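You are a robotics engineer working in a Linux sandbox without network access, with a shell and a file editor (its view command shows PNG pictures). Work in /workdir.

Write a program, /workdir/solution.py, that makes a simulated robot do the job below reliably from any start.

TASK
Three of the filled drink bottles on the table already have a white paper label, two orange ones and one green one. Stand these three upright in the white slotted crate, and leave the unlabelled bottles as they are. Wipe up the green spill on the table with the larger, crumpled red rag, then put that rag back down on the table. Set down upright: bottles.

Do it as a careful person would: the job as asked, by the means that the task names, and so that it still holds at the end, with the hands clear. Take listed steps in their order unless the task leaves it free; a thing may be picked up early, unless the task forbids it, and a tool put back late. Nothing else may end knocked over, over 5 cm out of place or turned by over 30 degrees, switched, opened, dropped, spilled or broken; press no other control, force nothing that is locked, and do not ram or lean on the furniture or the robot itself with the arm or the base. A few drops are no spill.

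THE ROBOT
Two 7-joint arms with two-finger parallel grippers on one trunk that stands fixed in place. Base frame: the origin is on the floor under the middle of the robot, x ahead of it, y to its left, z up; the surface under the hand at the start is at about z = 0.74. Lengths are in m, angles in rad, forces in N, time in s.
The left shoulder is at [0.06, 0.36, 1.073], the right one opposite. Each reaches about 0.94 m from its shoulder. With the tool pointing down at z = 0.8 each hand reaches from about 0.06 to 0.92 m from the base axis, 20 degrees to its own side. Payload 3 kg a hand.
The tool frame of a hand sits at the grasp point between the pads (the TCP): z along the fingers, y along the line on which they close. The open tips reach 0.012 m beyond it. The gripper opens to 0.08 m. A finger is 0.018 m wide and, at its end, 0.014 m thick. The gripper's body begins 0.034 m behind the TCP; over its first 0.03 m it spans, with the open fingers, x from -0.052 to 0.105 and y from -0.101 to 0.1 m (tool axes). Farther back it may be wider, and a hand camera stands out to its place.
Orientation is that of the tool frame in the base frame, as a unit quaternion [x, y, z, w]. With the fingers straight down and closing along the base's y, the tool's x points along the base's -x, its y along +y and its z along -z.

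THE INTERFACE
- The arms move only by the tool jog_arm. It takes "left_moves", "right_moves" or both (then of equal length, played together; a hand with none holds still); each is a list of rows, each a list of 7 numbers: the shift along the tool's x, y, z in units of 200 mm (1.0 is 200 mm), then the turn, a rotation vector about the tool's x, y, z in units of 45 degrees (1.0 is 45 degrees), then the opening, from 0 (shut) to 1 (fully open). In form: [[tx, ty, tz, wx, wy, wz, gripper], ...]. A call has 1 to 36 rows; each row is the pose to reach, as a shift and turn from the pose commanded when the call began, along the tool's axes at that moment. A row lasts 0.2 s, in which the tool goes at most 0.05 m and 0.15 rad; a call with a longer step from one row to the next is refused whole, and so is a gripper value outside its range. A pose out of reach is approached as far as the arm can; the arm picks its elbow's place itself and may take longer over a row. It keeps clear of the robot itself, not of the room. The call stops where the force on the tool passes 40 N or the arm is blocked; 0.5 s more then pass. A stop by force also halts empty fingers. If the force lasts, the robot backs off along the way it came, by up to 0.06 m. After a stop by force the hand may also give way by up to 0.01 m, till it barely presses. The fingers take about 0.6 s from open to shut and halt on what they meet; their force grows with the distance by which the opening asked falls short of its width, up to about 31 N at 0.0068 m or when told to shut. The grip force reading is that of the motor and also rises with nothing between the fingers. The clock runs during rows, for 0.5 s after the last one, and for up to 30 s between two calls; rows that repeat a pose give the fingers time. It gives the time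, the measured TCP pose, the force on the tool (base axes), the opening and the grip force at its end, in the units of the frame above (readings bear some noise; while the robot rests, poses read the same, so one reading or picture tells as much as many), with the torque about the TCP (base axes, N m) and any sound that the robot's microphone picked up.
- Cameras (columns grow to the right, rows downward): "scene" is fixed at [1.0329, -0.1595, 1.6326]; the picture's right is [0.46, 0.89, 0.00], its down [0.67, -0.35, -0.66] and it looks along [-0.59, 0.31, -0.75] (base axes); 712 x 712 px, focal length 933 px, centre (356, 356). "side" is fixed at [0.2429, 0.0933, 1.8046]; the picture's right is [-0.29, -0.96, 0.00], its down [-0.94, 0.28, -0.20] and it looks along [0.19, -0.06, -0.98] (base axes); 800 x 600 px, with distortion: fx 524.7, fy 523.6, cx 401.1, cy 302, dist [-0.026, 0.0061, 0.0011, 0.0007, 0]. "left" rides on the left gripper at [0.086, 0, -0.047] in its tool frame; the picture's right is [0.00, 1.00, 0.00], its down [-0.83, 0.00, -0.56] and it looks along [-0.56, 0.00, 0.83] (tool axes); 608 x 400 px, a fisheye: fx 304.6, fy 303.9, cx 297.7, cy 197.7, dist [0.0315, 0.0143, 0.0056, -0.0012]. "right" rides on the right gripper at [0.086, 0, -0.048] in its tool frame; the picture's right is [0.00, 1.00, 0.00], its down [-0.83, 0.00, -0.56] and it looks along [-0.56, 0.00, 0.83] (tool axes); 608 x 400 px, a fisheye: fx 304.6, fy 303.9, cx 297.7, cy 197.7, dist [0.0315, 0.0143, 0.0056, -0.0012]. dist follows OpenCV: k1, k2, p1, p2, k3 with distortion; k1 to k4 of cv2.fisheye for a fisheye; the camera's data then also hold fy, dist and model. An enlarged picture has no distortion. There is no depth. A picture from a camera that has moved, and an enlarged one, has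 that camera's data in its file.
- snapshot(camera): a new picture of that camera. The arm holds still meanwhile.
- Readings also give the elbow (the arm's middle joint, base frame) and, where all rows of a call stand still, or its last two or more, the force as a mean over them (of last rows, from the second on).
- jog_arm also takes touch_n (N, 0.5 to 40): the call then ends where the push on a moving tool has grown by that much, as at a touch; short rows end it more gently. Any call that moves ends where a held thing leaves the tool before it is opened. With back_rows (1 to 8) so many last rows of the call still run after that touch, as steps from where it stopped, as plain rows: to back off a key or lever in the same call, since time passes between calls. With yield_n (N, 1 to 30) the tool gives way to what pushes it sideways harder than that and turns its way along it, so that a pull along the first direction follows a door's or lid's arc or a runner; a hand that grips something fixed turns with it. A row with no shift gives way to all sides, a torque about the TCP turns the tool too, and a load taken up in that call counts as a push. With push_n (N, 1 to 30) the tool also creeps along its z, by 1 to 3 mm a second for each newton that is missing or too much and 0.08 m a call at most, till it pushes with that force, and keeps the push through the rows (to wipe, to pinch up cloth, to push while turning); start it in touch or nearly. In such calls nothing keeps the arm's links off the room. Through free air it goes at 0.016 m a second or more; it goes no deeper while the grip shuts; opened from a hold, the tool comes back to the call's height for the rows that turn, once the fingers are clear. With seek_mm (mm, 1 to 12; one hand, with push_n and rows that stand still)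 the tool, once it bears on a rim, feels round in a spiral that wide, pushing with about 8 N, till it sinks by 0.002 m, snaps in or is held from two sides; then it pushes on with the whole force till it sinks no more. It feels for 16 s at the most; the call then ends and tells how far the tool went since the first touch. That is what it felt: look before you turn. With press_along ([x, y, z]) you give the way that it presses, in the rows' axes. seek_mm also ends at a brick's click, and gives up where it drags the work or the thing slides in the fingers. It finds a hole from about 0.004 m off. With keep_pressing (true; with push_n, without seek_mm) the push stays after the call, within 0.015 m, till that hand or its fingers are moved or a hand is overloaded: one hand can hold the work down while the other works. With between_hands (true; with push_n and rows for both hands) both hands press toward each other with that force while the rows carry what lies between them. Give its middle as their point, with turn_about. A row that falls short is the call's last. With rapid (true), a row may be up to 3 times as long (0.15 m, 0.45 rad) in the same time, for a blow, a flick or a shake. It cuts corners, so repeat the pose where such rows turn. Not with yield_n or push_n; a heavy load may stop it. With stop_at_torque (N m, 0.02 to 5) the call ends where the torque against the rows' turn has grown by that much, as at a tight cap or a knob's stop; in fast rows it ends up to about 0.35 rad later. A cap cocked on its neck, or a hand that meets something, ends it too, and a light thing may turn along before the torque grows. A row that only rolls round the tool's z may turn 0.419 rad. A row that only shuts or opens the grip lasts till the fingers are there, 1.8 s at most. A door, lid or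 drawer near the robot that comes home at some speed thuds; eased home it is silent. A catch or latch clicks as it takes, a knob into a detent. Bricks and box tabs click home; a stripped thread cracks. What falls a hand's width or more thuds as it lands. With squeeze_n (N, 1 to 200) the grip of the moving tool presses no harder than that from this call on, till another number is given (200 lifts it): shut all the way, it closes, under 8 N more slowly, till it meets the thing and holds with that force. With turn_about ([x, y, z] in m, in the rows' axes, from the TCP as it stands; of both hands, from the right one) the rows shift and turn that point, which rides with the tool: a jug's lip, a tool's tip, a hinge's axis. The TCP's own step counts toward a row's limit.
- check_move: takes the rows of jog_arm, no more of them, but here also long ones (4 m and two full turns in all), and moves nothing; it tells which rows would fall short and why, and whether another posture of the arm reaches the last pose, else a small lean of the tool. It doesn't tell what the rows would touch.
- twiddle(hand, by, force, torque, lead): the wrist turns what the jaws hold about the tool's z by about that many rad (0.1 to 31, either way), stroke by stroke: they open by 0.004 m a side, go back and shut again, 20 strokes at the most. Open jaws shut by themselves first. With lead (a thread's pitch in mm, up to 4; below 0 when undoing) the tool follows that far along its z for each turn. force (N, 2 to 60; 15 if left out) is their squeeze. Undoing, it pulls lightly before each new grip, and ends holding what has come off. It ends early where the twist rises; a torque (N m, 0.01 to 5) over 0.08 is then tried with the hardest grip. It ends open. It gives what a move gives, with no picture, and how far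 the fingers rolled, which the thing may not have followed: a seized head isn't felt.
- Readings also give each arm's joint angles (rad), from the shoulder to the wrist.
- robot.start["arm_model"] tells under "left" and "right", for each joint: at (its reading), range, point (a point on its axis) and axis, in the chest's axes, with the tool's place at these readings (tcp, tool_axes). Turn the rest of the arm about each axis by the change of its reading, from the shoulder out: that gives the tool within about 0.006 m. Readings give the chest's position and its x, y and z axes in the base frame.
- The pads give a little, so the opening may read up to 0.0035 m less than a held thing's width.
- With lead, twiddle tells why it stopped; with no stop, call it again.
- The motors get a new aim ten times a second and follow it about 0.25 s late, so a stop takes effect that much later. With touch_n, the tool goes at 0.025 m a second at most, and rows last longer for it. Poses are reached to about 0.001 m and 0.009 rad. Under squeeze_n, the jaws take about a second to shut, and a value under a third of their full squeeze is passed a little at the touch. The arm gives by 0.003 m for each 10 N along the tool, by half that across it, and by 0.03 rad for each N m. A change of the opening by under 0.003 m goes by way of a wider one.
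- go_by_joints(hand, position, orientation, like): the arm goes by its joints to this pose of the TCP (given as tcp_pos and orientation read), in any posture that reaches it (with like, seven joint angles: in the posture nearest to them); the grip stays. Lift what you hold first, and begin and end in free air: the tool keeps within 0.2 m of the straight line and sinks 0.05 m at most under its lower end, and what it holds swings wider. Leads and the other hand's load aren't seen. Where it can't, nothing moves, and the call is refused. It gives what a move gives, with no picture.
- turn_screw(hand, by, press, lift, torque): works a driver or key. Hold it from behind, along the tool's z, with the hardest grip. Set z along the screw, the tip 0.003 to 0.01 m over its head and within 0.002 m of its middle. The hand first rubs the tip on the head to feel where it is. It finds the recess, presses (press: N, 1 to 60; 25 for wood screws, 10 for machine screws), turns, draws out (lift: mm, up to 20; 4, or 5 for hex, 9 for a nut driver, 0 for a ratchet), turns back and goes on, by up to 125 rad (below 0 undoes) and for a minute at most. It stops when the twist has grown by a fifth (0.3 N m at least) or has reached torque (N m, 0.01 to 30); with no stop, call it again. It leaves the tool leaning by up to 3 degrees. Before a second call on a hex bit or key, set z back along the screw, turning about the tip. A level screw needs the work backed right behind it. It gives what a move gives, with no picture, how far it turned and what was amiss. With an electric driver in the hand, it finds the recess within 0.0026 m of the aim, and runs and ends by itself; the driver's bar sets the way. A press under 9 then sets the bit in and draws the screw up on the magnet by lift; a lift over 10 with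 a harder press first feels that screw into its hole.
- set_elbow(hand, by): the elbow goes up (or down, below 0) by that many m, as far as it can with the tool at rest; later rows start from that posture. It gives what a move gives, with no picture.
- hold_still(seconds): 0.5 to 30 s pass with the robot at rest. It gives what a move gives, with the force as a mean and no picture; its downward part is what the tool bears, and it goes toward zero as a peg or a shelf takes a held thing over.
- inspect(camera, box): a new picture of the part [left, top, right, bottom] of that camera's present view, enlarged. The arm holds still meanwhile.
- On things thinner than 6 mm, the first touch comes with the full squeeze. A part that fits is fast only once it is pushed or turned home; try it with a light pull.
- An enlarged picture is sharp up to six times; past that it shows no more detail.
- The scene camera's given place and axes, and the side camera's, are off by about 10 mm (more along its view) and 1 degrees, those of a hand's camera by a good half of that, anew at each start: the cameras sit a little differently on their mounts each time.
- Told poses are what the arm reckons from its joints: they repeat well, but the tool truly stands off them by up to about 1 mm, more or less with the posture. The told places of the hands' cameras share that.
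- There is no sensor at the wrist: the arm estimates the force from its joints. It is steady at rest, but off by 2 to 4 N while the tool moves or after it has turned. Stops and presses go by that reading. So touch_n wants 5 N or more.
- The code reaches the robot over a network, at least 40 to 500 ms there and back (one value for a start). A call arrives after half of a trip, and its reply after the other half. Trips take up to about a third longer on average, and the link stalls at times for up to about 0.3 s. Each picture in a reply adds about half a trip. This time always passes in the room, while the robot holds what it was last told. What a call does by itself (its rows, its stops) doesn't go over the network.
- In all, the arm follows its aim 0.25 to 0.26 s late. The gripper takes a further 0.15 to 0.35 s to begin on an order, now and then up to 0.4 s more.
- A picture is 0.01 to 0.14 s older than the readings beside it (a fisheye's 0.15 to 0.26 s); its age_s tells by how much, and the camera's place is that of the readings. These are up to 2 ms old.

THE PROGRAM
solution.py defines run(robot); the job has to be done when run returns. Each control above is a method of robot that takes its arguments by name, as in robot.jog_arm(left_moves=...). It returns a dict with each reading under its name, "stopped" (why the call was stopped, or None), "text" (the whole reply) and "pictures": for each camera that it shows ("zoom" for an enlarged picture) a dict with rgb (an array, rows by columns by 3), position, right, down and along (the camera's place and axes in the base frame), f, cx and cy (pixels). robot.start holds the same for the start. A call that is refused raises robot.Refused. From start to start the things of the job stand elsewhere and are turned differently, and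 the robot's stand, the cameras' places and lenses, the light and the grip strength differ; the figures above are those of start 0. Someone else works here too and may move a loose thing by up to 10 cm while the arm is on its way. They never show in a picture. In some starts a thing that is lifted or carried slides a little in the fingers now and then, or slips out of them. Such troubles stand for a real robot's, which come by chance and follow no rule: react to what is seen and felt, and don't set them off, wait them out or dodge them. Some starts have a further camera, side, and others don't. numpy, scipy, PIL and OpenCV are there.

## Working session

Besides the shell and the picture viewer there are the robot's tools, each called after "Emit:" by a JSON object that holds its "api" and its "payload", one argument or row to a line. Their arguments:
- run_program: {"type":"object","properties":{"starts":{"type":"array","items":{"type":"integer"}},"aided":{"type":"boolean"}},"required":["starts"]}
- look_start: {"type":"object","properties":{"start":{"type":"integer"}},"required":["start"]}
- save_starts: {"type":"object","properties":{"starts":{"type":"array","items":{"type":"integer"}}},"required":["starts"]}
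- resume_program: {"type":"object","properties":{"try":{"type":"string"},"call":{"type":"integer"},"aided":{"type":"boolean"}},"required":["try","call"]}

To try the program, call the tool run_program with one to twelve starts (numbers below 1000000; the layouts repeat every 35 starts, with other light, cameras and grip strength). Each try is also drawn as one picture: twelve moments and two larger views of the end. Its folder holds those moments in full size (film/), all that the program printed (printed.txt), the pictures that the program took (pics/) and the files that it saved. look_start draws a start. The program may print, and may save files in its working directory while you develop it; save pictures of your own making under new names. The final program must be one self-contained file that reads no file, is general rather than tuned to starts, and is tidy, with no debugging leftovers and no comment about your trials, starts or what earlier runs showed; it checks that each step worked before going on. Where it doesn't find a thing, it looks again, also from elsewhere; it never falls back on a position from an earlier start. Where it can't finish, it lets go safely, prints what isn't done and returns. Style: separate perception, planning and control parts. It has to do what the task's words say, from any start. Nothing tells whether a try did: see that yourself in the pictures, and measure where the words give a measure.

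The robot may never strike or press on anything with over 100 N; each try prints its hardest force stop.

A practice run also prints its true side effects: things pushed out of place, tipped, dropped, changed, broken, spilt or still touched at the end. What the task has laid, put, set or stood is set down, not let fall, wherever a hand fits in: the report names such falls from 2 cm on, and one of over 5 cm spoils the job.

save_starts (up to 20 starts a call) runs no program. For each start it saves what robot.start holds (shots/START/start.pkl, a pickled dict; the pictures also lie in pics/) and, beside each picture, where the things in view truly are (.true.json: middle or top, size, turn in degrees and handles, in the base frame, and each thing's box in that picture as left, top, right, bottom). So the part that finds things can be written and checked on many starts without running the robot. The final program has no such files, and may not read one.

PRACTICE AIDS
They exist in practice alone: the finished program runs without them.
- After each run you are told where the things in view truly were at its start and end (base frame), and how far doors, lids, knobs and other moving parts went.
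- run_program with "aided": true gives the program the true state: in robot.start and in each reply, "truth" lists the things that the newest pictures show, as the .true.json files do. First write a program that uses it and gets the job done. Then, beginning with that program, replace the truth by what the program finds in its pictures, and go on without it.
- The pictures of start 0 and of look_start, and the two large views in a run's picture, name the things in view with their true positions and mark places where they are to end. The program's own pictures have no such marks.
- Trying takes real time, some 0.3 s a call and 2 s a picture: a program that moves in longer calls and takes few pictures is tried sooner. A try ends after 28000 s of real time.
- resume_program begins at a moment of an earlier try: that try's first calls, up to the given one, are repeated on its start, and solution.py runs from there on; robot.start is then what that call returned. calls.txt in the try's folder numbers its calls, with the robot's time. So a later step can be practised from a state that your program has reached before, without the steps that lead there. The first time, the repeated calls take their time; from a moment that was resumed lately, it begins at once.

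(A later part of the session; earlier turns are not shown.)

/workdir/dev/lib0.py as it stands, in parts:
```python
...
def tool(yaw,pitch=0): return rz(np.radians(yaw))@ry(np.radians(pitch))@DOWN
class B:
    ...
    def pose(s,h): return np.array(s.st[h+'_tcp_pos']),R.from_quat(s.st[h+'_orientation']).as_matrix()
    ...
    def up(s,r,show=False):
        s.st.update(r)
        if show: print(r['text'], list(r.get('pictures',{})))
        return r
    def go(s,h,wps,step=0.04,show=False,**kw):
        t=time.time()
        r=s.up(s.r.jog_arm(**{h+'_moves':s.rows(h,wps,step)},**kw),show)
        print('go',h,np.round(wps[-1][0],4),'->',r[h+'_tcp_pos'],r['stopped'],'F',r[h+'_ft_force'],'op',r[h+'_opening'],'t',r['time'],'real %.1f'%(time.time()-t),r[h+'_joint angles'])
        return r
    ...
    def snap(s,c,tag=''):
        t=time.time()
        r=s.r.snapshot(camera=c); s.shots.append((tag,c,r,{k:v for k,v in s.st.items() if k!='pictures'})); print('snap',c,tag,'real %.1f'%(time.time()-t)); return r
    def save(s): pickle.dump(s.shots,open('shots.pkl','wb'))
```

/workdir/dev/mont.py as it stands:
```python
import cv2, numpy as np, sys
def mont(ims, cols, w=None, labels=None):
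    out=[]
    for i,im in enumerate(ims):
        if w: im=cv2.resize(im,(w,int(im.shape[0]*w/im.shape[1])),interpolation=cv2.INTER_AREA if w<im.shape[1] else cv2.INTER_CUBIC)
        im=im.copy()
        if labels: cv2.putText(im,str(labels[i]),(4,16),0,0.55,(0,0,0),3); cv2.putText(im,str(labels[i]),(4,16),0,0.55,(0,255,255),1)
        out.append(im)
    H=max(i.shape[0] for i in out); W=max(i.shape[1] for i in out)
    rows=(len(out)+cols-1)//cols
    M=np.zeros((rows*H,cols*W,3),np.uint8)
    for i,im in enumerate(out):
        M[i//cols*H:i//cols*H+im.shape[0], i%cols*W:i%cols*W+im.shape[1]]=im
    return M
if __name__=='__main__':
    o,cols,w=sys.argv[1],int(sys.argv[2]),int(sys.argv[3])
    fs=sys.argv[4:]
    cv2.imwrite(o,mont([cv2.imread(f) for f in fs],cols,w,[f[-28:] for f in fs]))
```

```bash
cd /workdir; ls -R runs/003_start0 | head -80; head -c 9000 runs/003_start0/printed.txt; head -20 runs/003_start0/calls.txt | cut -c1-200
```

```text
runs/003_start0:
calls.txt
film
film.png
pics
printed.txt
shots.pkl
solution.py

runs/003_start0/film:
00_0s.png
01_6s.png
02_19s.png
03_25s.png
04_31s.png
05_43s.png
06_48s.png
07_59s.png
08_66s.png
09_72s.png
10_80s.png
11_80s.png

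runs/003_start0/pics:
000_left.json
000_left.png
000_right.json
000_right.png
000_scene.json
000_scene.png
000_side.json
000_side.png
004_left.json
004_left.png
005_right.json
005_right.png
006_zoom.json
006_zoom.png
010_left.json
010_left.png
014_left.json
014_left.png
024_left.json
024_left.png
028_left.json
028_left.png
038_left.json
038_left.png
042_left.json
042_left.png
051_left.json
051_left.png
055_right.json
055_right.png
061_right.json
061_right.png
063_right.json
063_right.png
064_scene.json
064_scene.png
['Refused', 'start']
{'stopped': None, 'text': 'left hand would fall short: row 3 (row 3: the arm is stretched; short by 0.163 m and 0.0 rad; no clear posture reaches the last pose from here)', 'left hand would fall short': 'row 3 (row 3: the arm is stretched; short by 0.163 m and 0.0 rad; no clear posture reaches the last pose from here)', 'pictures': {}}
time: 1.9
left_tcp_pos: [0.4498, 0.2505, 1.2001]
left_orientation: [0.002, 0.976, -0.001, -0.216]
left_ft_force: [1.0, 1.1, 0.5]
left_moment: [-0.29, 0.02, -0.18]
left_opening: 0.0801
left_gripper_force: 0.2
left_joint angles: [0.178, -0.204, 0.038, 1.922, 0.101, 1.847, 0.216]
left_elbow: [0.0758, 0.3541, 1.3991]
right_tcp_pos: [0.4957, -0.1507, 1.0524]
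right_orientation: [-0.001, 1.0, 0.0, 0.0]
right_ft_force: [0.6, -0.3, -0.3]
right_moment: [0.04, 0.13, -0.03]
right_opening: 0.0801
right_gripper_force: 0.1
right_joint angles: [0.347, -0.169, 0.098, 2.313, 0.019, 0.998, 0.431]
right_elbow: [0.0829, -0.3432, 1.398]
left joints allow a turn about the tool's z of: [3.84, -1.92]
chest position: [0.0003, 0.0001, 1.0731]
chest axes: [[1.0, 0.0, -0.0001], [0.0, 1.0, 0.0], [0.0001, 0.0, 1.0]] []
go left [0.45 0.25 1.2 ] -> [0.4498, 0.2505, 1.2001] None F [1.0, 1.1, 0.5] op 0.0801 t 1.9 real 3.0 [0.178, -0.204, 0.038, 1.922, 0.101, 1.847, 0.216]
go right [ 0.45 -0.25  1.2 ] -> [0.4496, -0.2501, 1.2] None F [-0.4, -0.2, -1.8] op 0.0801 t 3.5 real 3.1 [0.265, -0.208, -0.038, 1.927, 0.091, 1.84, 0.232]
snap left  real 2.9
taken ['stopped', 'text', 'taken', 'truth', 'pictures']
snap right  real 2.8
1.21 times; it has an f, cx and cy of its own {'position': array([0.3914, 0.2511, 1.2799]), 'right': array([ 0.0056,  1.    , -0.001 ]), 'down': array([ 0.9869, -0.0053,  0.161 ]), 'along': array([ 0.161 , -0.0019, -0.9869]), 'f': 368.6, 'cx': 299.2, 'cy': 299.7, 'age_s': 0.221, 'rgb': (608, 608, 3)}
go right [ 0.4  -0.4   1.15] -> [0.3995, -0.3993, 1.1503] None F [0.7, 0.3, -0.5] op 0.0801 t 5.5 real 2.8 [0.124, -0.703, -0.188, 2.498, -0.124, 1.349, 0.007]
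go left [0.291 0.057 0.95 ] -> [0.2903, 0.056, 0.9507] None F [0.2, 0.3, 1.4] op 0.0801 t 8.3 real 5.3 [0.384, -0.356, 0.576, 2.742, 0.288, 0.723, 0.712]
snap left pre real 2.4
go left [0.291 0.057 0.882] -> [0.2914, 0.0571, 0.8814] None F [-0.9, 0.7, 1.4] op 0.0801 t 9.9 real 2.2 [0.316, -0.129, 0.639, 2.784, 0.187, 0.468, 0.782]
grip left 0 0.0319 30.6 [-0.6, 0.2, 1.6] None 11.5
snap left held real 3.2
go left [0.291 0.057 1.06 ] -> [0.2897, 0.0567, 1.0595] None F [0.5, 0.2, -2.1] op 0.0319 t 13.4 real 3.6 [0.405, -0.567, 0.485, 2.595, 0.288, 1.08, 0.684]
[-0.1, 0.0, -3.4] [-0.01, -0.04, -0.07]
go left [0.656 0.292 0.91 ] -> [0.6557, 0.2939, 0.9115] None F [-0.3, 0.1, -2.0] op 0.0316 t 19.3 real 9.3 [0.03, 0.358, 0.084, 2.026, -0.044, 0.759, 0.14]
time: 21.6
left_tcp_pos: [0.656, 0.292, 0.8866]
left_orientation: [0.001, 1.0, 0.0, -0.001]
left_ft_force: [-0.6, 1.1, -1.9]
left_moment: [-0.12, -0.08, 0.02]
left_opening: 0.0316
left_gripper_force: 30.7
left_joint angles: [0.035, 0.403, 0.082, 2.03, -0.051, 0.712, 0.147]
left_elbow: [0.2589, 0.346, 1.331]
right_tcp_pos: [0.3994, -0.3994, 1.1501]
right_orientation: [0.0, 1.0, -0.001, -0.003]
right_ft_force: [-0.1, -1.2, -0.3]
right_moment: [0.26, -0.12, 0.15]
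right_opening: 0.0801
right_gripper_force: 0.1
right_joint angles: [0.122, -0.703, -0.187, 2.499, -0.126, 1.346, 0.009]
right_elbow: [-0.0801, -0.3931, 1.366]
left joints allow a turn about the tool's z of: [4.363, -2.618]
chest position: [0.0003, 0.0002, 1.0731]
chest axes: [[1.0, 0.0, -0.0001], [0.0, 1.0, -0.0001], [0.0001, 0.0001, 1.0]]
stopped in row 9 (left hand): the force on the tool changed by as much as was asked; the commanded pose now lies on the row's line, as far along as the tool got []
go left [0.656 0.292 0.87 ] -> [0.656, 0.292, 0.8866] stopped in row 9 (left hand): the force on the tool changed by as much as was asked; the commanded pose now lies on the row's line, as far along as the tool got F [-0.6, 1.1, -1.9] op 0.0316 t 21.6 real 4.4 [0.035, 0.403, 0.082, 2.03, -0.051, 0.712, 0.147]
grip left 1 0.0795 0.0 [-0.5, 1.5, -0.5] None 23.2
go left [0.656 0.292 1.06 ] -> [0.6547, 0.2919, 1.0595] None F [-0.4, -0.3, 0.2] op 0.0795 t 24.8 real 1.7 [0.028, 0.162, 0.093, 1.892, -0.017, 1.089, 0.126]
go left [0.386 0.227 0.95 ] -> [0.3863, 0.2257, 0.9495] None F [0.4, -0.2, 1.8] op 0.0795 t 27.4 real 3.1 [0.173, -0.407, 0.243, 2.834, 0.143, 0.707, 0.288]
snap left pre real 2.0
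go left [0.386 0.227 0.882] -> [0.3866, 0.2278, 0.8823] None F [0.9, -0.1, 0.3] op 0.0795 t 29.0 real 1.4 [0.147, -0.192, 0.267, 2.876, 0.11, 0.452, 0.309]
grip left 0 0.0316 31.1 [1.8, -0.2, 0.9] None 30.8
snap left held real 2.8
go left [0.386 0.227 1.06 ] -> [0.3868, 0.2271, 1.0597] None F [1.5, 0.2, -2.3] op 0.0316 t 32.7 real 3.9 [0.176, -0.613, 0.195, 2.674, 0.133, 1.079, 0.274]
[1.7, 0.3, -1.7] [0.07, 0.14, -0.22]
go left [0.656 0.222 0.91 ] -> [0.6565, 0.2227, 0.9102] None F [0.7, 1.8, -2.6] op 0.0316 t 37.4 real 7.0 [0.094, 0.393, 0.14, 1.977, -0.079, 0.773, 0.279]
go left [0.656 0.222 0.87 ] -> [0.6563, 0.2225, 0.8868] stopped in row 8 (left hand): the force on the tool changed by as much as was asked; the commanded pose now lies on the row's line, as far along as the tool got F [-0.1, -0.6, -1.7] op 0.0316 t 39.7 real 4.3 [0.098, 0.433, 0.134, 1.984, -0.086, 0.726, 0.284]
grip left 1 0.0798 0.0 [-0.2, -1.1, 1.2] None 41.1
go left [0.656 0.222 1.06 ] -> [0.6546, 0.2233, 1.0602] None F [-1.1, -0.2, 0.3] op 0.0801 t 42.7 real 2.6 [0.087, 0.194, 0.15, 1.85, -0.035, 1.096, 0.25]
go left [ 0.689 -0.014  0.95 ] -> [0.6895, -0.0147, 0.9508] None F [-0.8, -1.5, -1.2] op 0.0801 t 45.2 real 3.9 [0.382, 0.705, 0.211, 1.358, -0.147, 1.091, 0.614]
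snap left pre real 2.8
go left [ 0.689 -0.014  0.882] -> [0.6886, -0.0142, 0.8822] None F [-0.5, -1.6, 0.6] op 0.0801 t 46.8 real 2.1 [0.394, 0.791, 0.19, 1.393, -0.168, 0.974, 0.627]
grip left 0 0.0319 31.0 [-0.5, -1.9, 1.1] None 48.2
snap left held real 3.1
go left [ 0.689 -0.014  1.06 ] -> [0.6893, -0.0135, 1.0601] None F [0.5, -1.3, -1.5] op 0.0319 t 50.1 real 3.0 [0.398, 0.632, 0.208, 1.194, -0.127, 1.33, 0.599]
[0.1, -1.0, -1.2] [0.15, -0.19, -0.05]
go left [0.656 0.152 0.91 ] -> [0.6563, 0.1513, 0.9101] None F [0.3, -0.9, -1.6] op 0.0319 t 54.2 real 5.1 [0.197, 0.449, 0.15, 1.89, -0.082, 0.813, 0.38]
go left [0.656 0.152 0.87 ] -> [0.6565, 0.1516, 0.8871] stopped in row 8 (left hand): the force on the tool changed by as much as was asked; the commanded pose now lies on the row's line, as far along as the tool got F [-0.9, -0.6, -1.7] op 0.0319 t 56.4 real 4.8 [0.202, 0.487, 0.143, 1.894, -0.087, 0.773, 0.393]
grip left 1 0.0798 0.1 [-1.0, -0.5, 0.7] None 57.8
go left [0.656 0.152 1.06 ] -> [0.6564, 0.1535, 1.0593] None F [-0.5, 0.2, -0.6] op 0.0801 t 59.4 real 2.6 [0.188, 0.262, 0.159, 1.756, -0.038, 1.126, 0.36]
snap left placed real 3.5
go left [0.4  0.4  1.15] -> [0.401, 0.3998, 1.1507] None F [-0.4, -1.2, 0.7] op 0.0801 t 62.9 real 4.3 [-0.009, -0.691, -0.084, 2.501, -0.058, 1.332, -0.059]
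go right [ 0.528 -0.025  1.   ] -> [0.5282, -0.0245, 1.0009] None F [-4.0, -2.9, 2.6] op 0.0801 t 66.3 real 4.6 [0.618, 0.159, 0.003, 2.054, 0.003, 0.929, -1.131]
snap right rag real 3.2
go right [ 0.528 -0.025  0.79 ] -> [0.5277, -0.0253, 0.7899] None F [-4.3, -1.9, 1.8] op 0.0801 t 68.7 real 3.8 [0.641, 0.552, -0.017, 2.108, 0.016, 0.478, -1.126]
go right [ 0.528 -0.025  0.745] -> [0.5289, -0.0247, 0.7549] stopped in row 11 (right hand): the force on the tool changed by as much as was asked; the commanded pose now lies on the row's line, as far along as the tool got F [-0.3, 0.2, 3.1] op 0.0801 t 71.6 real 10.0 [0.632, 0.639, -0.01, 2.077, 0.009, 0.422, -1.131]
grip right 0 0.0039 9.4 [0.3, 0.0, 2.6] None 77.2
snap right rag real 3.2
go right [ 0.528 -0.025  0.92 ] -> [0.528, -0.0252, 0.9198] None F [0.2, 0.9, -0.3] op 0.0036 t 79.7 real 11.7 [0.606, 0.281, 0.016, 2.115, 0.0, 0.745, -1.126]
snap right rag real 2.4
snap scene rag real 2.2
1 0.1 s check_move
2 1.9 s jog_arm
3 3.5 s jog_arm
4 3.5 s snapshot
5 3.7 s snapshot
6 3.9 s inspect
7 5.5 s jog_arm
8 8.3 s jog_arm
9 8.4 s snapshot
10 9.9 s jog_arm
11 11.5 s jog_arm
12 11.6 s snapshot
13 13.4 s jog_arm
14 14.5 s hold_still
15 19.3 s jog_arm
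16 21.6 s jog_arm
17 23.2 s jog_arm
18 24.8 s jog_arm
19 27.4 s jog_arm
20 27.5 s snapshot
```

View /workdir/runs/003_start0/film.png

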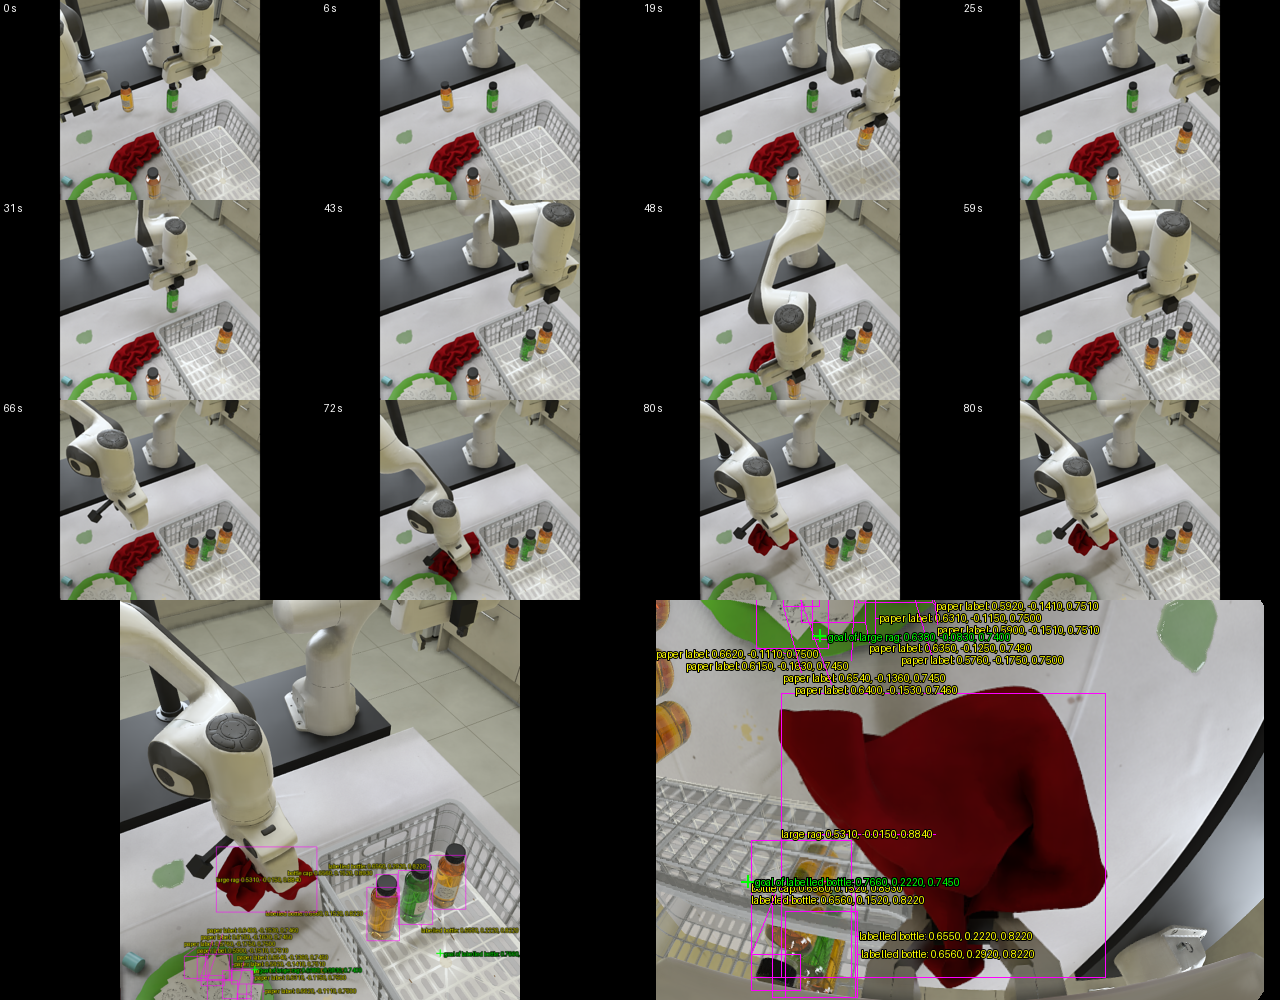

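```bash
cd /workdir; python3 dev/mont.py out/m1.png 3 608 runs/003_start0/pics/{004_left,005_right,010_left,014_left,024_left,038_left,051_left,055_right,061_right}.png
```

```text
(no output)
```

View /workdir/out/m1.png

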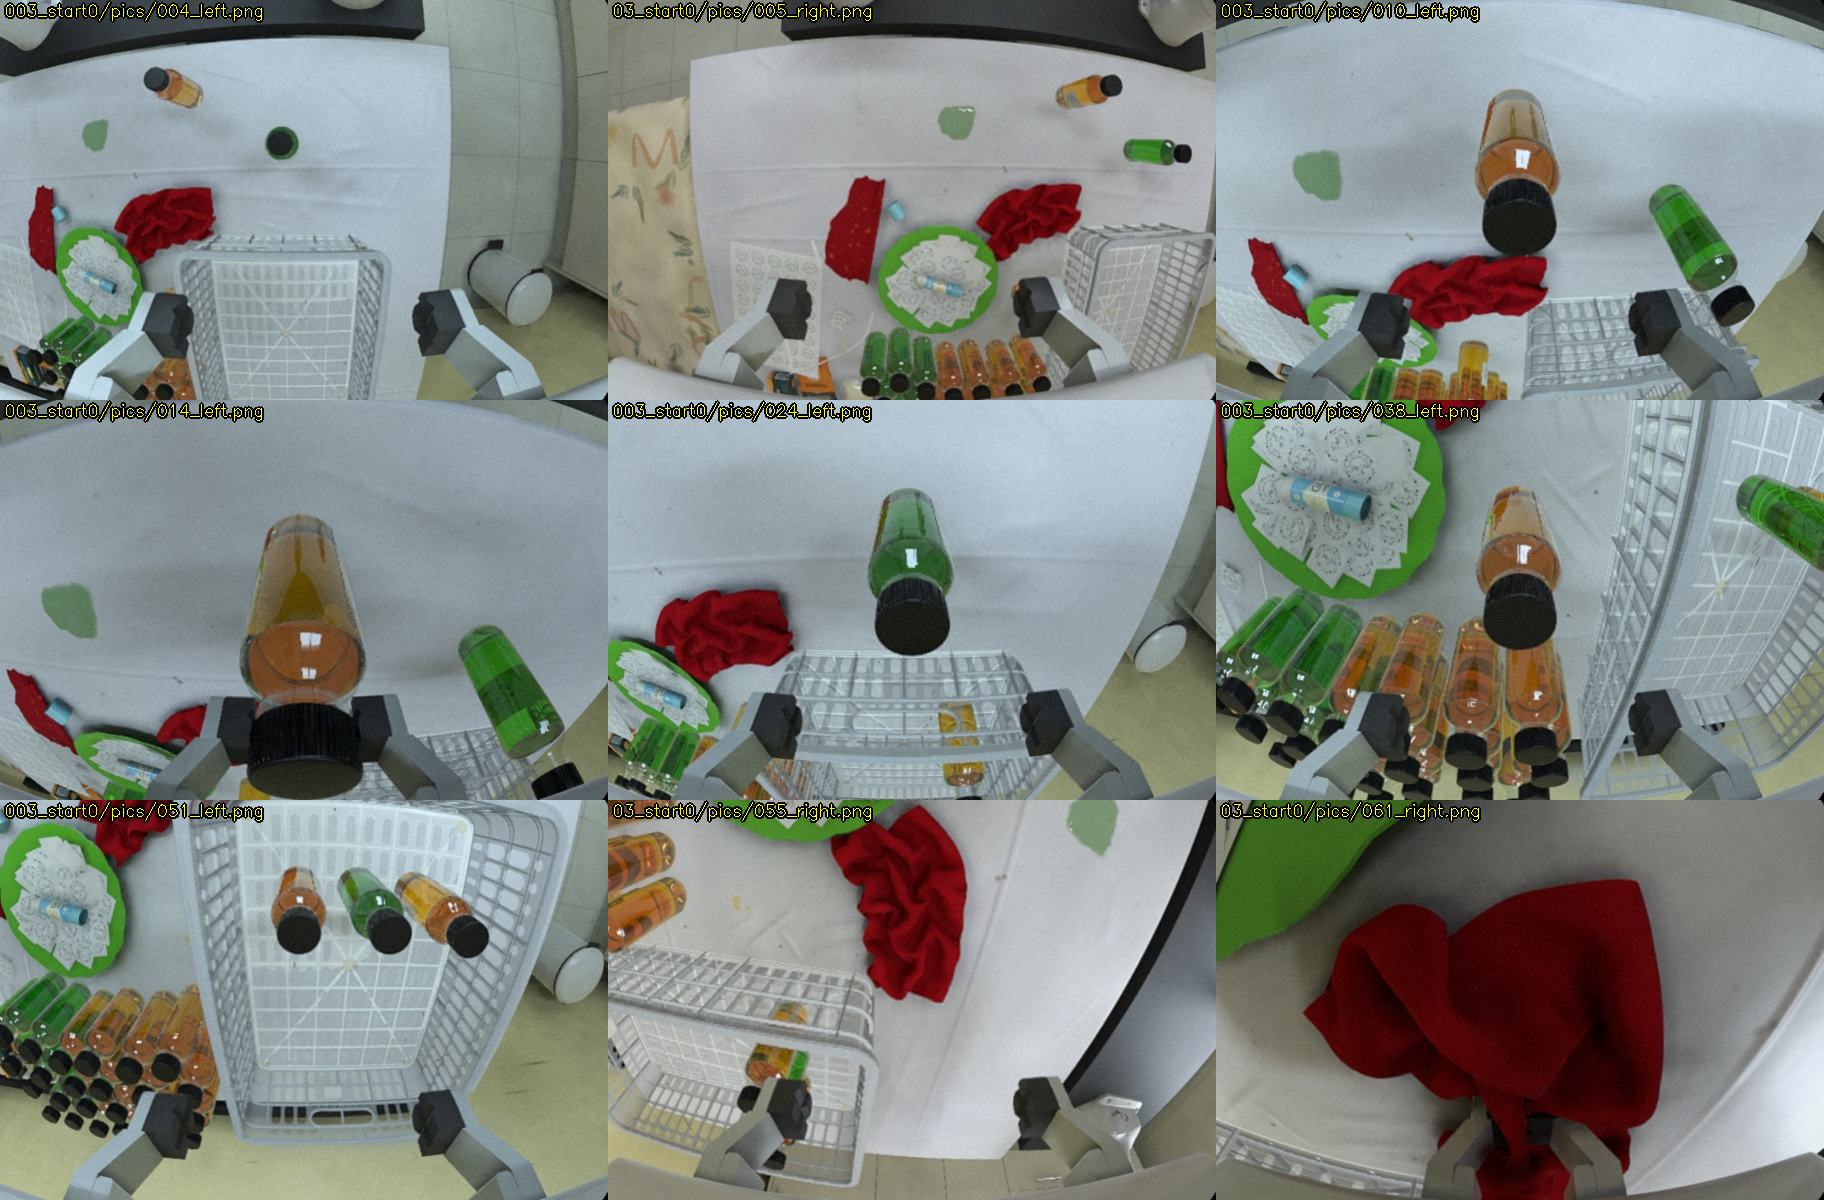

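View /workdir/runs/003_start0/pics/064_scene.png

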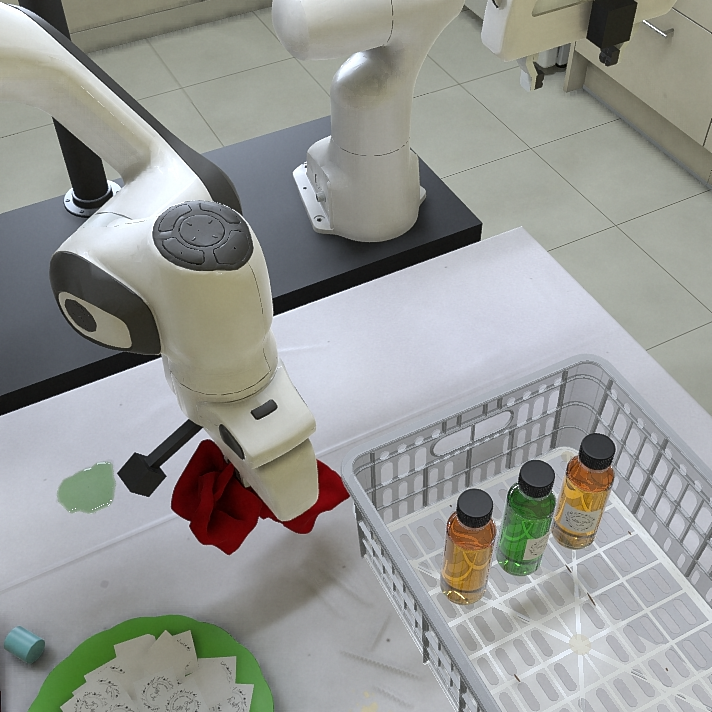

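```bash
cd /workdir; cat > dev/cam0.py <<'E'
import cv2, numpy as np
class Cam:
    def __init__(s,p):
        s.rgb=p['rgb']; s.pos=np.array(p['position'],float); s.A=np.array([p['right'],p['down'],p['along']],float)
        s.f=p['f']; s.fy=p.get('fy',p['f']); s.cx=p['cx']; s.cy=p['cy']; s.model=p.get('model'); s.dist=p.get('dist')
    def proj(s,P):
        c=(np.asarray(P,float)-s.pos)@s.A.T
        x,y,z=c[...,0],c[...,1],c[...,2]
        if s.model=='fisheye':
            r=np.hypot(x,y)+1e-12; t=np.arctan2(r,z); k=s.dist
            d=t*(1+k[0]*t**2+k[1]*t**4+k[2]*t**6+k[3]*t**8)/r
            u,v=x*d,y*d
        else:
            u,v=x/z,y/z
            if s.model:
                k1,k2,p1,p2,k3=s.dist; r2=u*u+v*v; g=1+k1*r2+k2*r2**2+k3*r2**3
                u,v=u*g+2*p1*u*v+p2*(r2+2*u*u), v*g+p1*(r2+2*v*v)+2*p2*u*v
        return np.stack([u*s.f+s.cx,v*s.fy+s.cy],-1)
    def ortho(s,z,x0,x1,y0,y1,res):
        X,Y=np.meshgrid(np.arange(x0,x1,res),np.arange(y0,y1,res),indexing='ij')
        uv=s.proj(np.stack([X,Y,np.full_like(X,z)],-1)).astype(np.float32)
        return cv2.remap(s.rgb,uv[...,0],uv[...,1],cv2.INTER_LINEAR),X,Y
E
python3 - <<'E'
import sys; sys.path.insert(0,'dev')
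from cam0 import *
import pickle
S=pickle.load(open('runs/003_start0/shots.pkl','rb'))
for i in (0,1,2):
    c=Cam(S[i][2]['pictures'][S[i][1]])
    im,X,Y=c.ortho(0.74,0.25,0.48,-0.3,-0.05,0.001)
    im=im.astype(float); m=(im[...,1]>1.12*im[...,0])&(im[...,1]>1.12*im[...,2])
    print(X[m].mean(),Y[m].mean(),X[m].min(),X[m].max(),Y[m].min(),Y[m].max(),im[m].mean(0),im[~m].mean(0))
print([t['name'] for t in S[1][2]['truth']])
E
cat dev/lib0.py > solution.py; cat >> solution.py <<'E'
def run(robot):
    b=B(robot)
    try: main(b,robot)
    finally: b.save()
def main(b,robot):
    b.g['right']=0
    b.up(robot.hold_still(seconds=0.5))
    x,y=0.356,-0.16; Q=tool(100)
    b.go('right',[((x,y,0.92),Q),((x,y,0.80),Q)],step=0.03)
    b.go('right',[((x,y,0.75),Q)],step=0.004,touch_n=5)
    b.snap('scene');b.snap('right')
    z=b.pose('right')[0][2]
    b.go('right',[((x+0.04,y,z),Q),((x-0.04,y,z),Q),((x,y,z),Q)],step=0.012,push_n=6,show=True)
    b.snap('scene')
    b.go('right',[((x,y,0.92),Q),((x,y+0.2,0.92),Q)],step=0.03)
    b.snap('scene');b.snap('right')
E
```

```text
0.347761737464069 -0.1598447780261896 0.31900000000000006 0.3790000000000001 -0.1929999999999999 -0.12799999999999984 [100.12424146 132.46215267 106.10699457] [153.41411466 167.63878313 174.95442256]
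0.3439397959183674 -0.1610673469387754 0.31500000000000006 0.3750000000000001 -0.1939999999999999 -0.12899999999999984 [113.48945578 136.66156463 107.06360544] [164.25712977 165.70040323 166.16207845]
0.34976614832535896 -0.16081907894736827 0.32000000000000006 0.3830000000000001 -0.1949999999999999 -0.12799999999999984 [104.47069378 137.5        108.68271531] [161.64567176 176.67630549 184.22331782]
['labelled bottle', 'white crate', 'labelled bottle', 'labelled bottle', 'large rag', 'white work table', 'bottle cap', 'bottle cap']
```

Emit:
{"api": "resume_program", "payload": {
  "try": "003_start0",
  "call": 51,
  "aided": true
}}

```text
start 0: the program ran to its end; ended at 95 s after 10 calls; force stops 0; side effects: bunched rag is still touched; picture: runs/004_start0/film.png
truly, at the start (base frame, m): labelled bottle middle [0.291, 0.057, 0.817], turned 49.0 degrees; white crate top [0.766, 0.222, 0.745], turned -90.0 degrees; labelled bottle middle [0.386, 0.227, 0.817], turned 102.0 degrees; labelled bottle middle [0.689, -0.014, 0.817], turned 177.0 degrees; large rag middle [0.528, -0.01, 0.751], its own corners [[0.488, 0.087, 0.74], [0.545, -0.105, 0.74], [0.597, -0.085, 0.74], [0.542, 0.089, 0.74]], 43% lying open; white work table top [0.638, -0.083, 0.74], turned -90.0 degrees; bottle cap middle [0.386, 0.227, 0.888], turned 102.0 degrees; bottle cap middle [0.689, -0.014, 0.888], turned 177.0 degrees; bottle cap middle [0.291, 0.057, 0.888], turned 49.0 degrees; paper label middle [0.576, -0.175, 0.75], its own corners [[0.555, -0.192, 0.756], [0.56, -0.152, 0.756], [0.598, -0.157, 0.746], [0.593, -0.197, 0.745]], 100% lying open; paper label middle [0.59, -0.151, 0.751], its own corners [[0.566, -0.141, 0.761], [0.602, -0.126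, 0.752], [0.616, -0.162, 0.746], [0.578, -0.177, 0.749]], 100% lying open; paper label middle [0.592, -0.141, 0.751], its own corners [[0.607, -0.165, 0.745], [0.615, -0.126, 0.748], [0.578, -0.119, 0.762], [0.568, -0.157, 0.753]], 100% lying open; glue cap middle [0.511, -0.271, 0.753], turned -56.0 degrees; paper label middle [0.587, -0.206, 0.748], its own corners [[0.566, -0.188, 0.753], [0.57, -0.228, 0.753], [0.609, -0.223, 0.746], [0.604, -0.184, 0.743]], 100% lying open; paper label middle [0.595, -0.218, 0.748], its own corners [[0.571, -0.204, 0.751], [0.581, -0.242, 0.753], [0.619, -0.233, 0.746], [0.609, -0.194, 0.745]], 100% lying open; paper label middle [0.604, -0.193, 0.745], its own corners [[0.616, -0.219, 0.744], [0.579, -0.205, 0.75], [0.593, -0.167, 0.746], [0.63, -0.182, 0.743]], 100% lying open
truly, at the end (base frame, m): labelled bottle middle [0.656, 0.292, 0.822], turned 49.0 degrees; white crate top [0.766, 0.222, 0.745], turned -90.0 degrees; labelled bottle middle [0.655, 0.222, 0.822], turned 102.0 degrees; labelled bottle middle [0.656, 0.152, 0.822], turned 177.0 degrees; large rag middle [0.362, 0.05, 0.883], its own corners [[0.314, 0.109, 0.78], [0.34, -0.011, 0.872], [0.403, 0.008, 0.854], [0.388, 0.067, 0.801]], 26% lying open; white work table top [0.638, -0.083, 0.74], turned -90.0 degrees; bottle cap middle [0.656, 0.152, 0.893], turned 177.0 degrees; paper label middle [0.592, -0.141, 0.751], its own corners [[0.607, -0.165, 0.745], [0.615, -0.126, 0.748], [0.578, -0.119, 0.762], [0.568, -0.157, 0.753]], 100% lying open; paper label middle [0.59, -0.151, 0.751], its own corners [[0.566, -0.141, 0.761], [0.602, -0.126, 0.752], [0.616, -0.162, 0.746], [0.578, -0.177, 0.749]], 100% lying open; paper label middle [0.576, -0.175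, 0.75], its own corners [[0.555, -0.192, 0.756], [0.56, -0.152, 0.756], [0.598, -0.157, 0.746], [0.593, -0.197, 0.745]], 100% lying open; bottle cap middle [0.655, 0.222, 0.893], turned 102.0 degrees; paper label middle [0.631, -0.115, 0.75], its own corners [[0.658, -0.107, 0.75], [0.623, -0.089, 0.759], [0.604, -0.123, 0.751], [0.639, -0.141, 0.743]], 100% lying open; paper label middle [0.635, -0.125, 0.749], its own corners [[0.655, -0.106, 0.751], [0.654, -0.145, 0.744], [0.614, -0.144, 0.746], [0.616, -0.105, 0.754]], 100% lying open; paper label middle [0.615, -0.163, 0.745], its own corners [[0.625, -0.189, 0.744], [0.641, -0.152, 0.744], [0.604, -0.137, 0.749], [0.589, -0.174, 0.748]], 100% lying open; paper label middle [0.617, -0.169, 0.746], its own corners [[0.595, -0.187, 0.746], [0.635, -0.191, 0.744], [0.639, -0.151, 0.745], [0.599, -0.148, 0.749]], 100% lying open; bottle cap middle [0.656, 0.292, 0.893], turned 49.0 degrees
go right [ 0.356 -0.16   0.8  ] -> [0.3555, -0.16, 0.8004] None F [-0.7, 0.8, 2.1] op 0.0036 t 84.2 real 20.7 [0.572, 0.145, 0.021, 2.836, 0.002, 0.162, -1.157]
go right [ 0.356 -0.16   0.75 ] -> [0.3571, -0.1589, 0.7554] stopped in row 13 (right hand): the force on the tool changed by as much as was asked; the commanded pose now lies on the row's line, as far along as the tool got F [0.0, -0.7, 1.1] op 0.0036 t 87.5 real 23.7 [0.599, 0.332, -0.01, 2.791, -0.033, 0.016, -1.114]
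snap scene  real 3.6
snap right  real 3.7
time: 91.4
left_tcp_pos: [0.4008, 0.3996, 1.151]
left_orientation: [0.0, 1.0, 0.002, 0.0]
left_ft_force: [-0.5, -0.5, 1.3]
left_moment: [0.05, -0.13, -0.11]
left_opening: 0.0801
left_gripper_force: 0.0
left_joint angles: [-0.009, -0.693, -0.084, 2.501, -0.058, 1.332, -0.059]
left_elbow: [-0.079, 0.3659, 1.3688]
right_tcp_pos: [0.3558, -0.1605, 0.7542]
right_orientation: [0.767, -0.642, 0.002, -0.001]
right_ft_force: [-5.0, -0.8, 18.2]
right_moment: [0.19, -0.2, -0.11]
right_opening: 0.0036
right_gripper_force: 8.8
right_joint angles: [0.583, 0.335, -0.005, 2.796, -0.066, 0.009, -1.103]
right_elbow: [0.212, -0.26, 1.3441]
right joints allow a turn about the tool's z of: [4.189, -3.316]
chest position: [-0.0, 0.0001, 1.0731]
chest axes: [[1.0, 0.0, 0.0002], [0.0, 1.0, 0.0], [-0.0002, 0.0, 1.0]] []
go right [ 0.356  -0.16    0.7554] -> [0.3558, -0.1605, 0.7542] None F [-5.0, -0.8, 18.2] op 0.0036 t 91.4 real 32.0 [0.583, 0.335, -0.005, 2.796, -0.066, 0.009, -1.103]
snap scene  real 3.0
go right [0.356 0.04  0.92 ] -> [0.357, 0.0394, 0.9192] None F [0.7, -0.6, -0.8] op 0.0036 t 94.8 real 19.8 [0.648, 0.094, 0.281, 2.395, -0.038, 0.66, -0.789]
snap scene  real 2.4
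snap right  real 3.3
```

```bash
cd /workdir; ls runs/004_start0/pics/*.png; python3 dev/mont.py out/m1.png 3 608 $(ls runs/004_start0/pics/*.png | tail -5)
```

```text
runs/004_start0/pics/065_scene.png
runs/004_start0/pics/070_scene.png
runs/004_start0/pics/071_right.png
runs/004_start0/pics/073_scene.png
runs/004_start0/pics/075_scene.png
runs/004_start0/pics/076_right.png
```

View /workdir/out/m1.png

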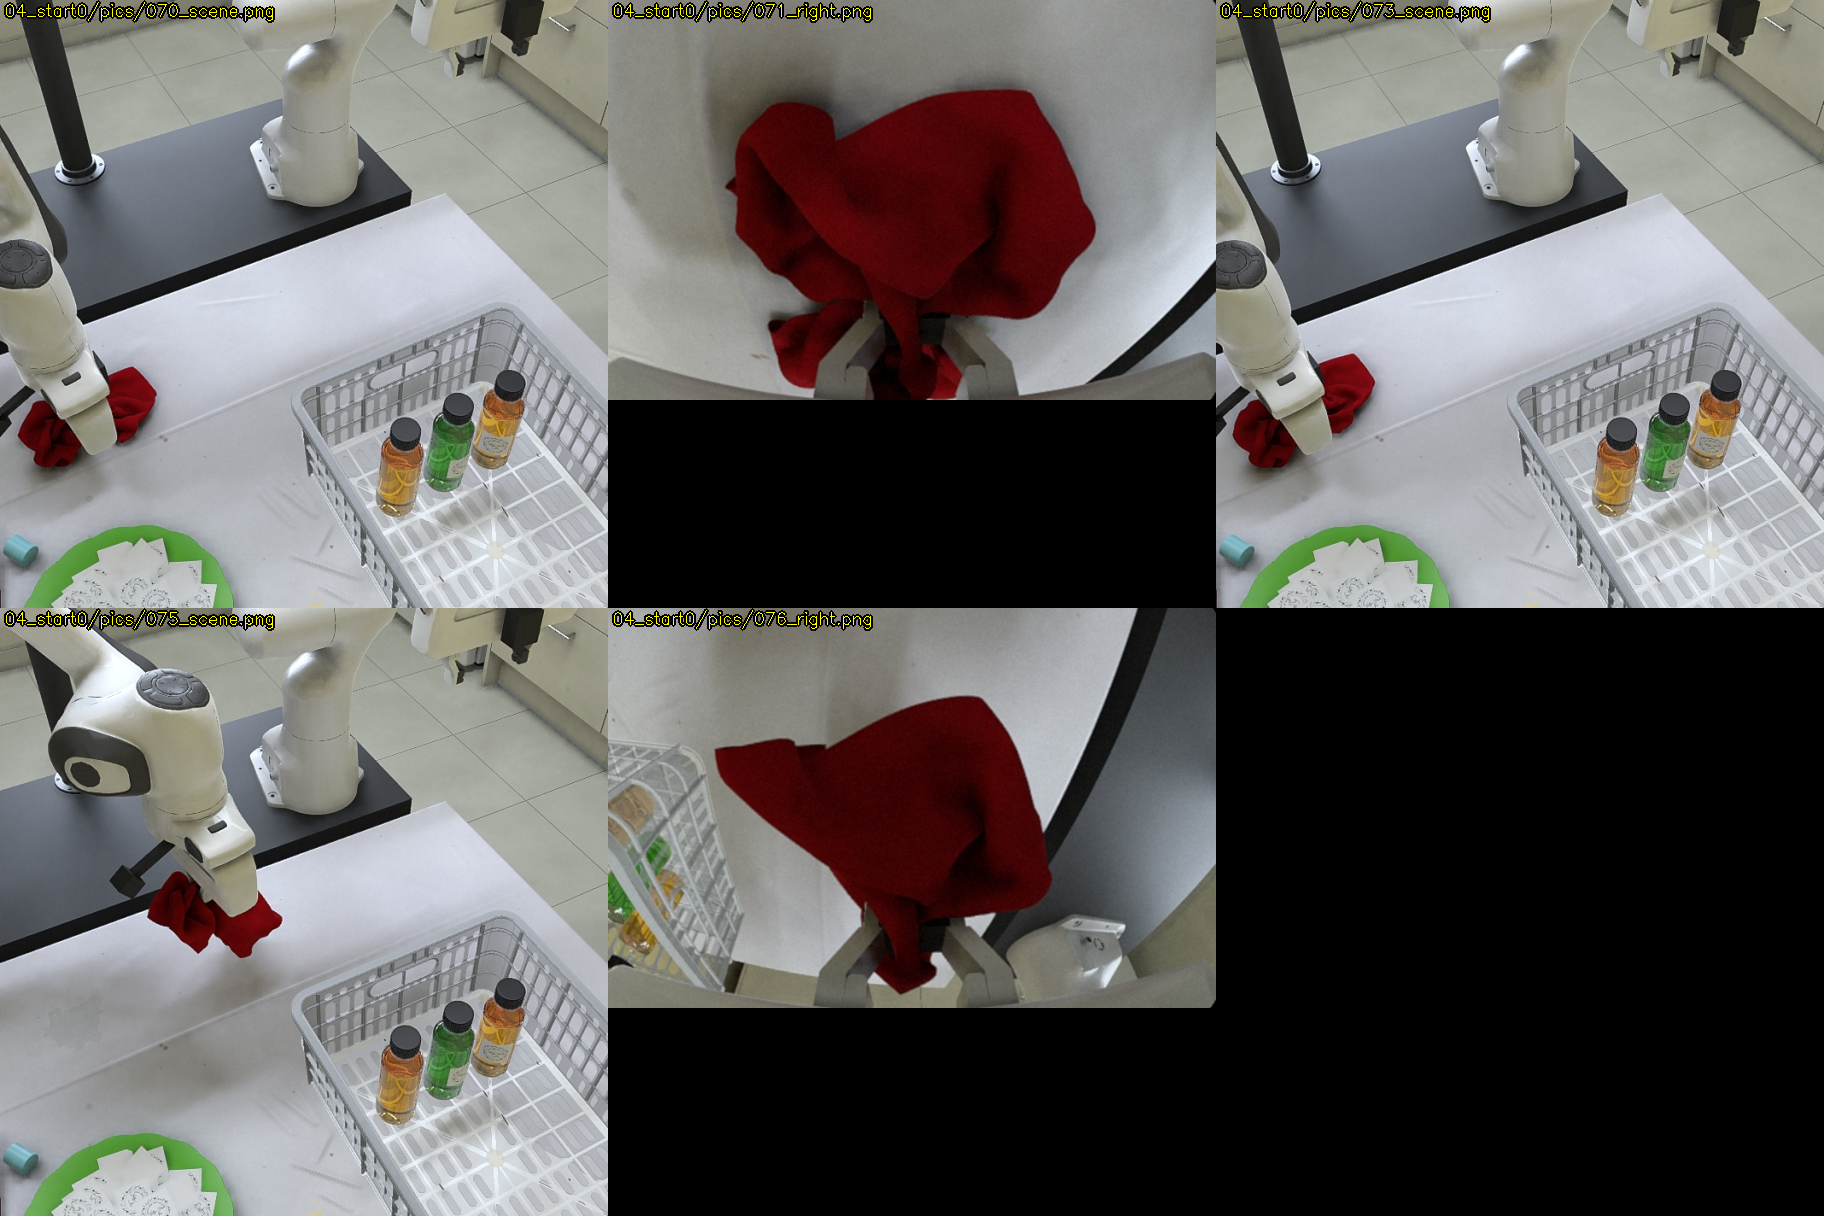

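```bash
cd /workdir; cat > dev/aided1.py <<'E'
import pickle, time, numpy as np
from scipy.spatial.transform import Rotation as R
DOWN=np.diag([-1.,1,-1]); D=np.radians
SH={'left':np.array([.06,.36,1.073]),'right':np.array([.06,-.36,1.073])}; SIDE={'left':1,'right':-1}
def axes(p): return R.from_euler('ZY',[p[3],p[4]]).as_matrix()@DOWN
def stretch(h,p):
    z=axes(p)[:,2]; v=np.array(p[:3])-0.207*z-SH[h]; a=v@z
    return np.hypot(a,np.linalg.norm(v-a*z)-0.088)
def az(h,p): return np.arctan2(p[1]-SH[h][1],p[0]-SH[h][0])
class B:
    def __init__(s,robot):
        s.r=robot; s.st=dict(robot.start); s.g={'left':1.,'right':1.}; s.shots=[]; s.yaw={'left':0.,'right':0.}
        s.truth=robot.start['truth']
        for c in ('left','right'): s.shots.append(('start',c,robot.start['pictures'][c],s.state(),s.truth))
    def state(s): return {k:v for k,v in s.st.items() if k not in('pictures','truth')}
    def pose(s,h):
        A=R.from_quat(s.st[h+'_orientation']).as_matrix(); y,p,_=R.from_matrix(A@DOWN).as_euler('ZYX')
        y=s.yaw[h]=s.yaw[h]+(y-s.yaw[h]+np.pi)%(2*np.pi)-np.pi
        return np.array([*s.st[h+'_tcp_pos'],y,p])
    def dense(s,h,wps,step,turn=0.13,n=None):
        p=s.pose(h); out=[]
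        for q in wps:
            q=np.array(q,float); k=n or max(1,int(np.ceil(max(np.linalg.norm((q-p)[:3])/step,np.linalg.norm((q-p)[3:])/turn))))
            out+=[p+(q-p)*i/k for i in range(1,k+1)]; p=q
        return out
    def rows(s,h,ps):
        p0=np.array(s.st[h+'_tcp_pos']); A=R.from_quat(s.st[h+'_orientation']).as_matrix()
        return [[float(v) for v in (*(A.T@(p[:3]-p0)/0.2),*(R.from_matrix(A.T@axes(p)).as_rotvec()/(np.pi/4)),s.g[h])] for p in ps]
    def check(s,h,wps):
        t=time.time(); r=s.r.check_move(**{h+'_moves':s.rows(h,s.dense(h,wps,0.3,1.0))}); print('check',h,r['text'],'%.1f'%(time.time()-t)); return h+' hand would fall short' not in r
    def go(s,h,wps,step=0.04,**kw):
        ps=s.dense(h,wps,step)
        for i in range(0,len(ps),22):
            r=s.r.jog_arm(**{h+'_moves':s.rows(h,ps[i:i+22])},**kw); s.st.update(r); s.pose(h)
            if r['stopped']: break
        print('go',h,np.round(wps[-1],3),'->',np.round(s.pose(h),3),r['stopped'],'F',r[h+'_ft_force'],'op',r[h+'_opening'],'t',r['time'],r[h+'_joint angles'],[(k,v) for k,v in r.items() if 'sound' in k or 'heard' in k])
        return r
    def both(s,l,r):
        n=max(len(s.dense('left',[l],.04)),len(s.dense('right',[r],.04)))
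        r=s.r.jog_arm(left_moves=s.rows('left',s.dense('left',[l],.04,n=n)),right_moves=s.rows('right',s.dense('right',[r],.04,n=n))); s.st.update(r); print('both',r['stopped'],np.round(s.pose('left'),3),np.round(s.pose('right'),3))
    def grip(s,h,g,n=1,**kw):
        s.g[h]=g
        r=s.r.jog_arm(**{h+'_moves':[[0,0,0,0,0,0,g]]*n},**kw); s.st.update(r)
        print('grip',h,g,r[h+'_opening'],r[h+'_gripper_force'],r[h+'_ft_force'],r['stopped'],r['time'])
    def snap(s,c,tag=''):
        r=s.r.snapshot(camera=c); s.shots.append((tag,c,r['pictures'][c],s.state(),r['truth']))
        print('snap',c,tag,[(t['centre'],t.get('tilt')) for t in r['truth'] if t['name'] in('labelled bottle','large rag')]); return r
def run(robot):
    b=B(robot)
    try: main(b,robot)
    finally: pickle.dump(b.shots,open('shots.pkl','wb'))
def main(b,robot):
    T=robot.start['truth']
    bots=[t for t in T if t['name']=='labelled bottle']
    cx,cy=[t for t in T if t['name']=='white crate'][0]['top'][:2]
    for tag,(x,y,z,p) in (('near',(.45,.22,1.22,25)),('far',(.68,.2,1.22,5))):
        b.both((x,y,z,0,D(p)),(x,-y,z,0,D(p))); b.snap('left',tag); b.snap('right',tag)
    x,y=bots[2]['centre'][:2]
    b.both((.52,.25,1.05,0,D(55)),(min(x+.05,.8),y-.13,1.05,D(100),0)); b.snap('left','label'); b.snap('right','label')
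    park={h:(.42,.42*SIDE[h],1.15,0,0) for h in SH}
    b.both(park['left'],park['right'])
    for i,t in enumerate(bots):
        x,y=t['centre'][:2]; px,py=cx-0.14,cy+0.075*(1-i)
        for h,tilt,turn in (('left',0,0),('right',0,0),('left',10,0),('left',-12,0),('left',20,-180),('left',30,-180),('right',30,180)):
            def P(x,y,z): return np.array([x,y,z,az(h,(x,y))+D(turn),D(tilt)])
            w=[P(x,y,1.07),P(x,y,.882),P(x,y,1.07),P(px,py,1.07),P(px,py,.882)]
            if all(.235<stretch(h,p)<.7 for p in w) and b.check(h,w): break
        print('plan',h,tilt,turn,[round(stretch(h,p),3) for p in w])
        b.go(h,[P(x,y,1.07),P(x,y,.96)])
        for k in range(3):
            r=b.snap(h,'hover'); c=[t['centre'] for t in r['truth'] if t['name']=='labelled bottle']
            c=min(c,key=lambda c:np.hypot(c[0]-x,c[1]-y))
            if np.hypot(c[0]-x,c[1]-y)<.003: break
            print('MOVED',c); x,y=c[:2]; b.go(h,[P(x,y,.96)])
        b.go(h,[P(x,y,.883)],step=.02); b.grip(h,0); b.snap(h,'held')
        r=b.go(h,[P(x,y,1.07),P(px,py,1.07),P(px,py,.915)],step=.03)
        if r['stopped'] or r[h+'_opening']<.02:
            print('LOST',r['text']); b.snap(h,'lost'); b.snap('scene','lost'); b.grip(h,1); p=b.pose(h); p[2]=1.07; b.go(h,[p]); b.snap(h,'lost')
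        else:
            b.go(h,[P(px,py,.87)],step=.005,touch_n=5); b.grip(h,1); b.go(h,[P(px,py,1.07)]); b.snap(h,'placed')
        if h=='right' or i==2: b.go(h,[park[h]])
        elif i==1: b.go(h,[park[h]])
    b.both((.68,.2,1.22,0,D(5)),(.45,-.22,1.22,0,D(25))); b.snap('left','end'); b.snap('right','end')
    print(' '*3000)
E
cp dev/aided1.py solution.py
```

```text
(no output)
```

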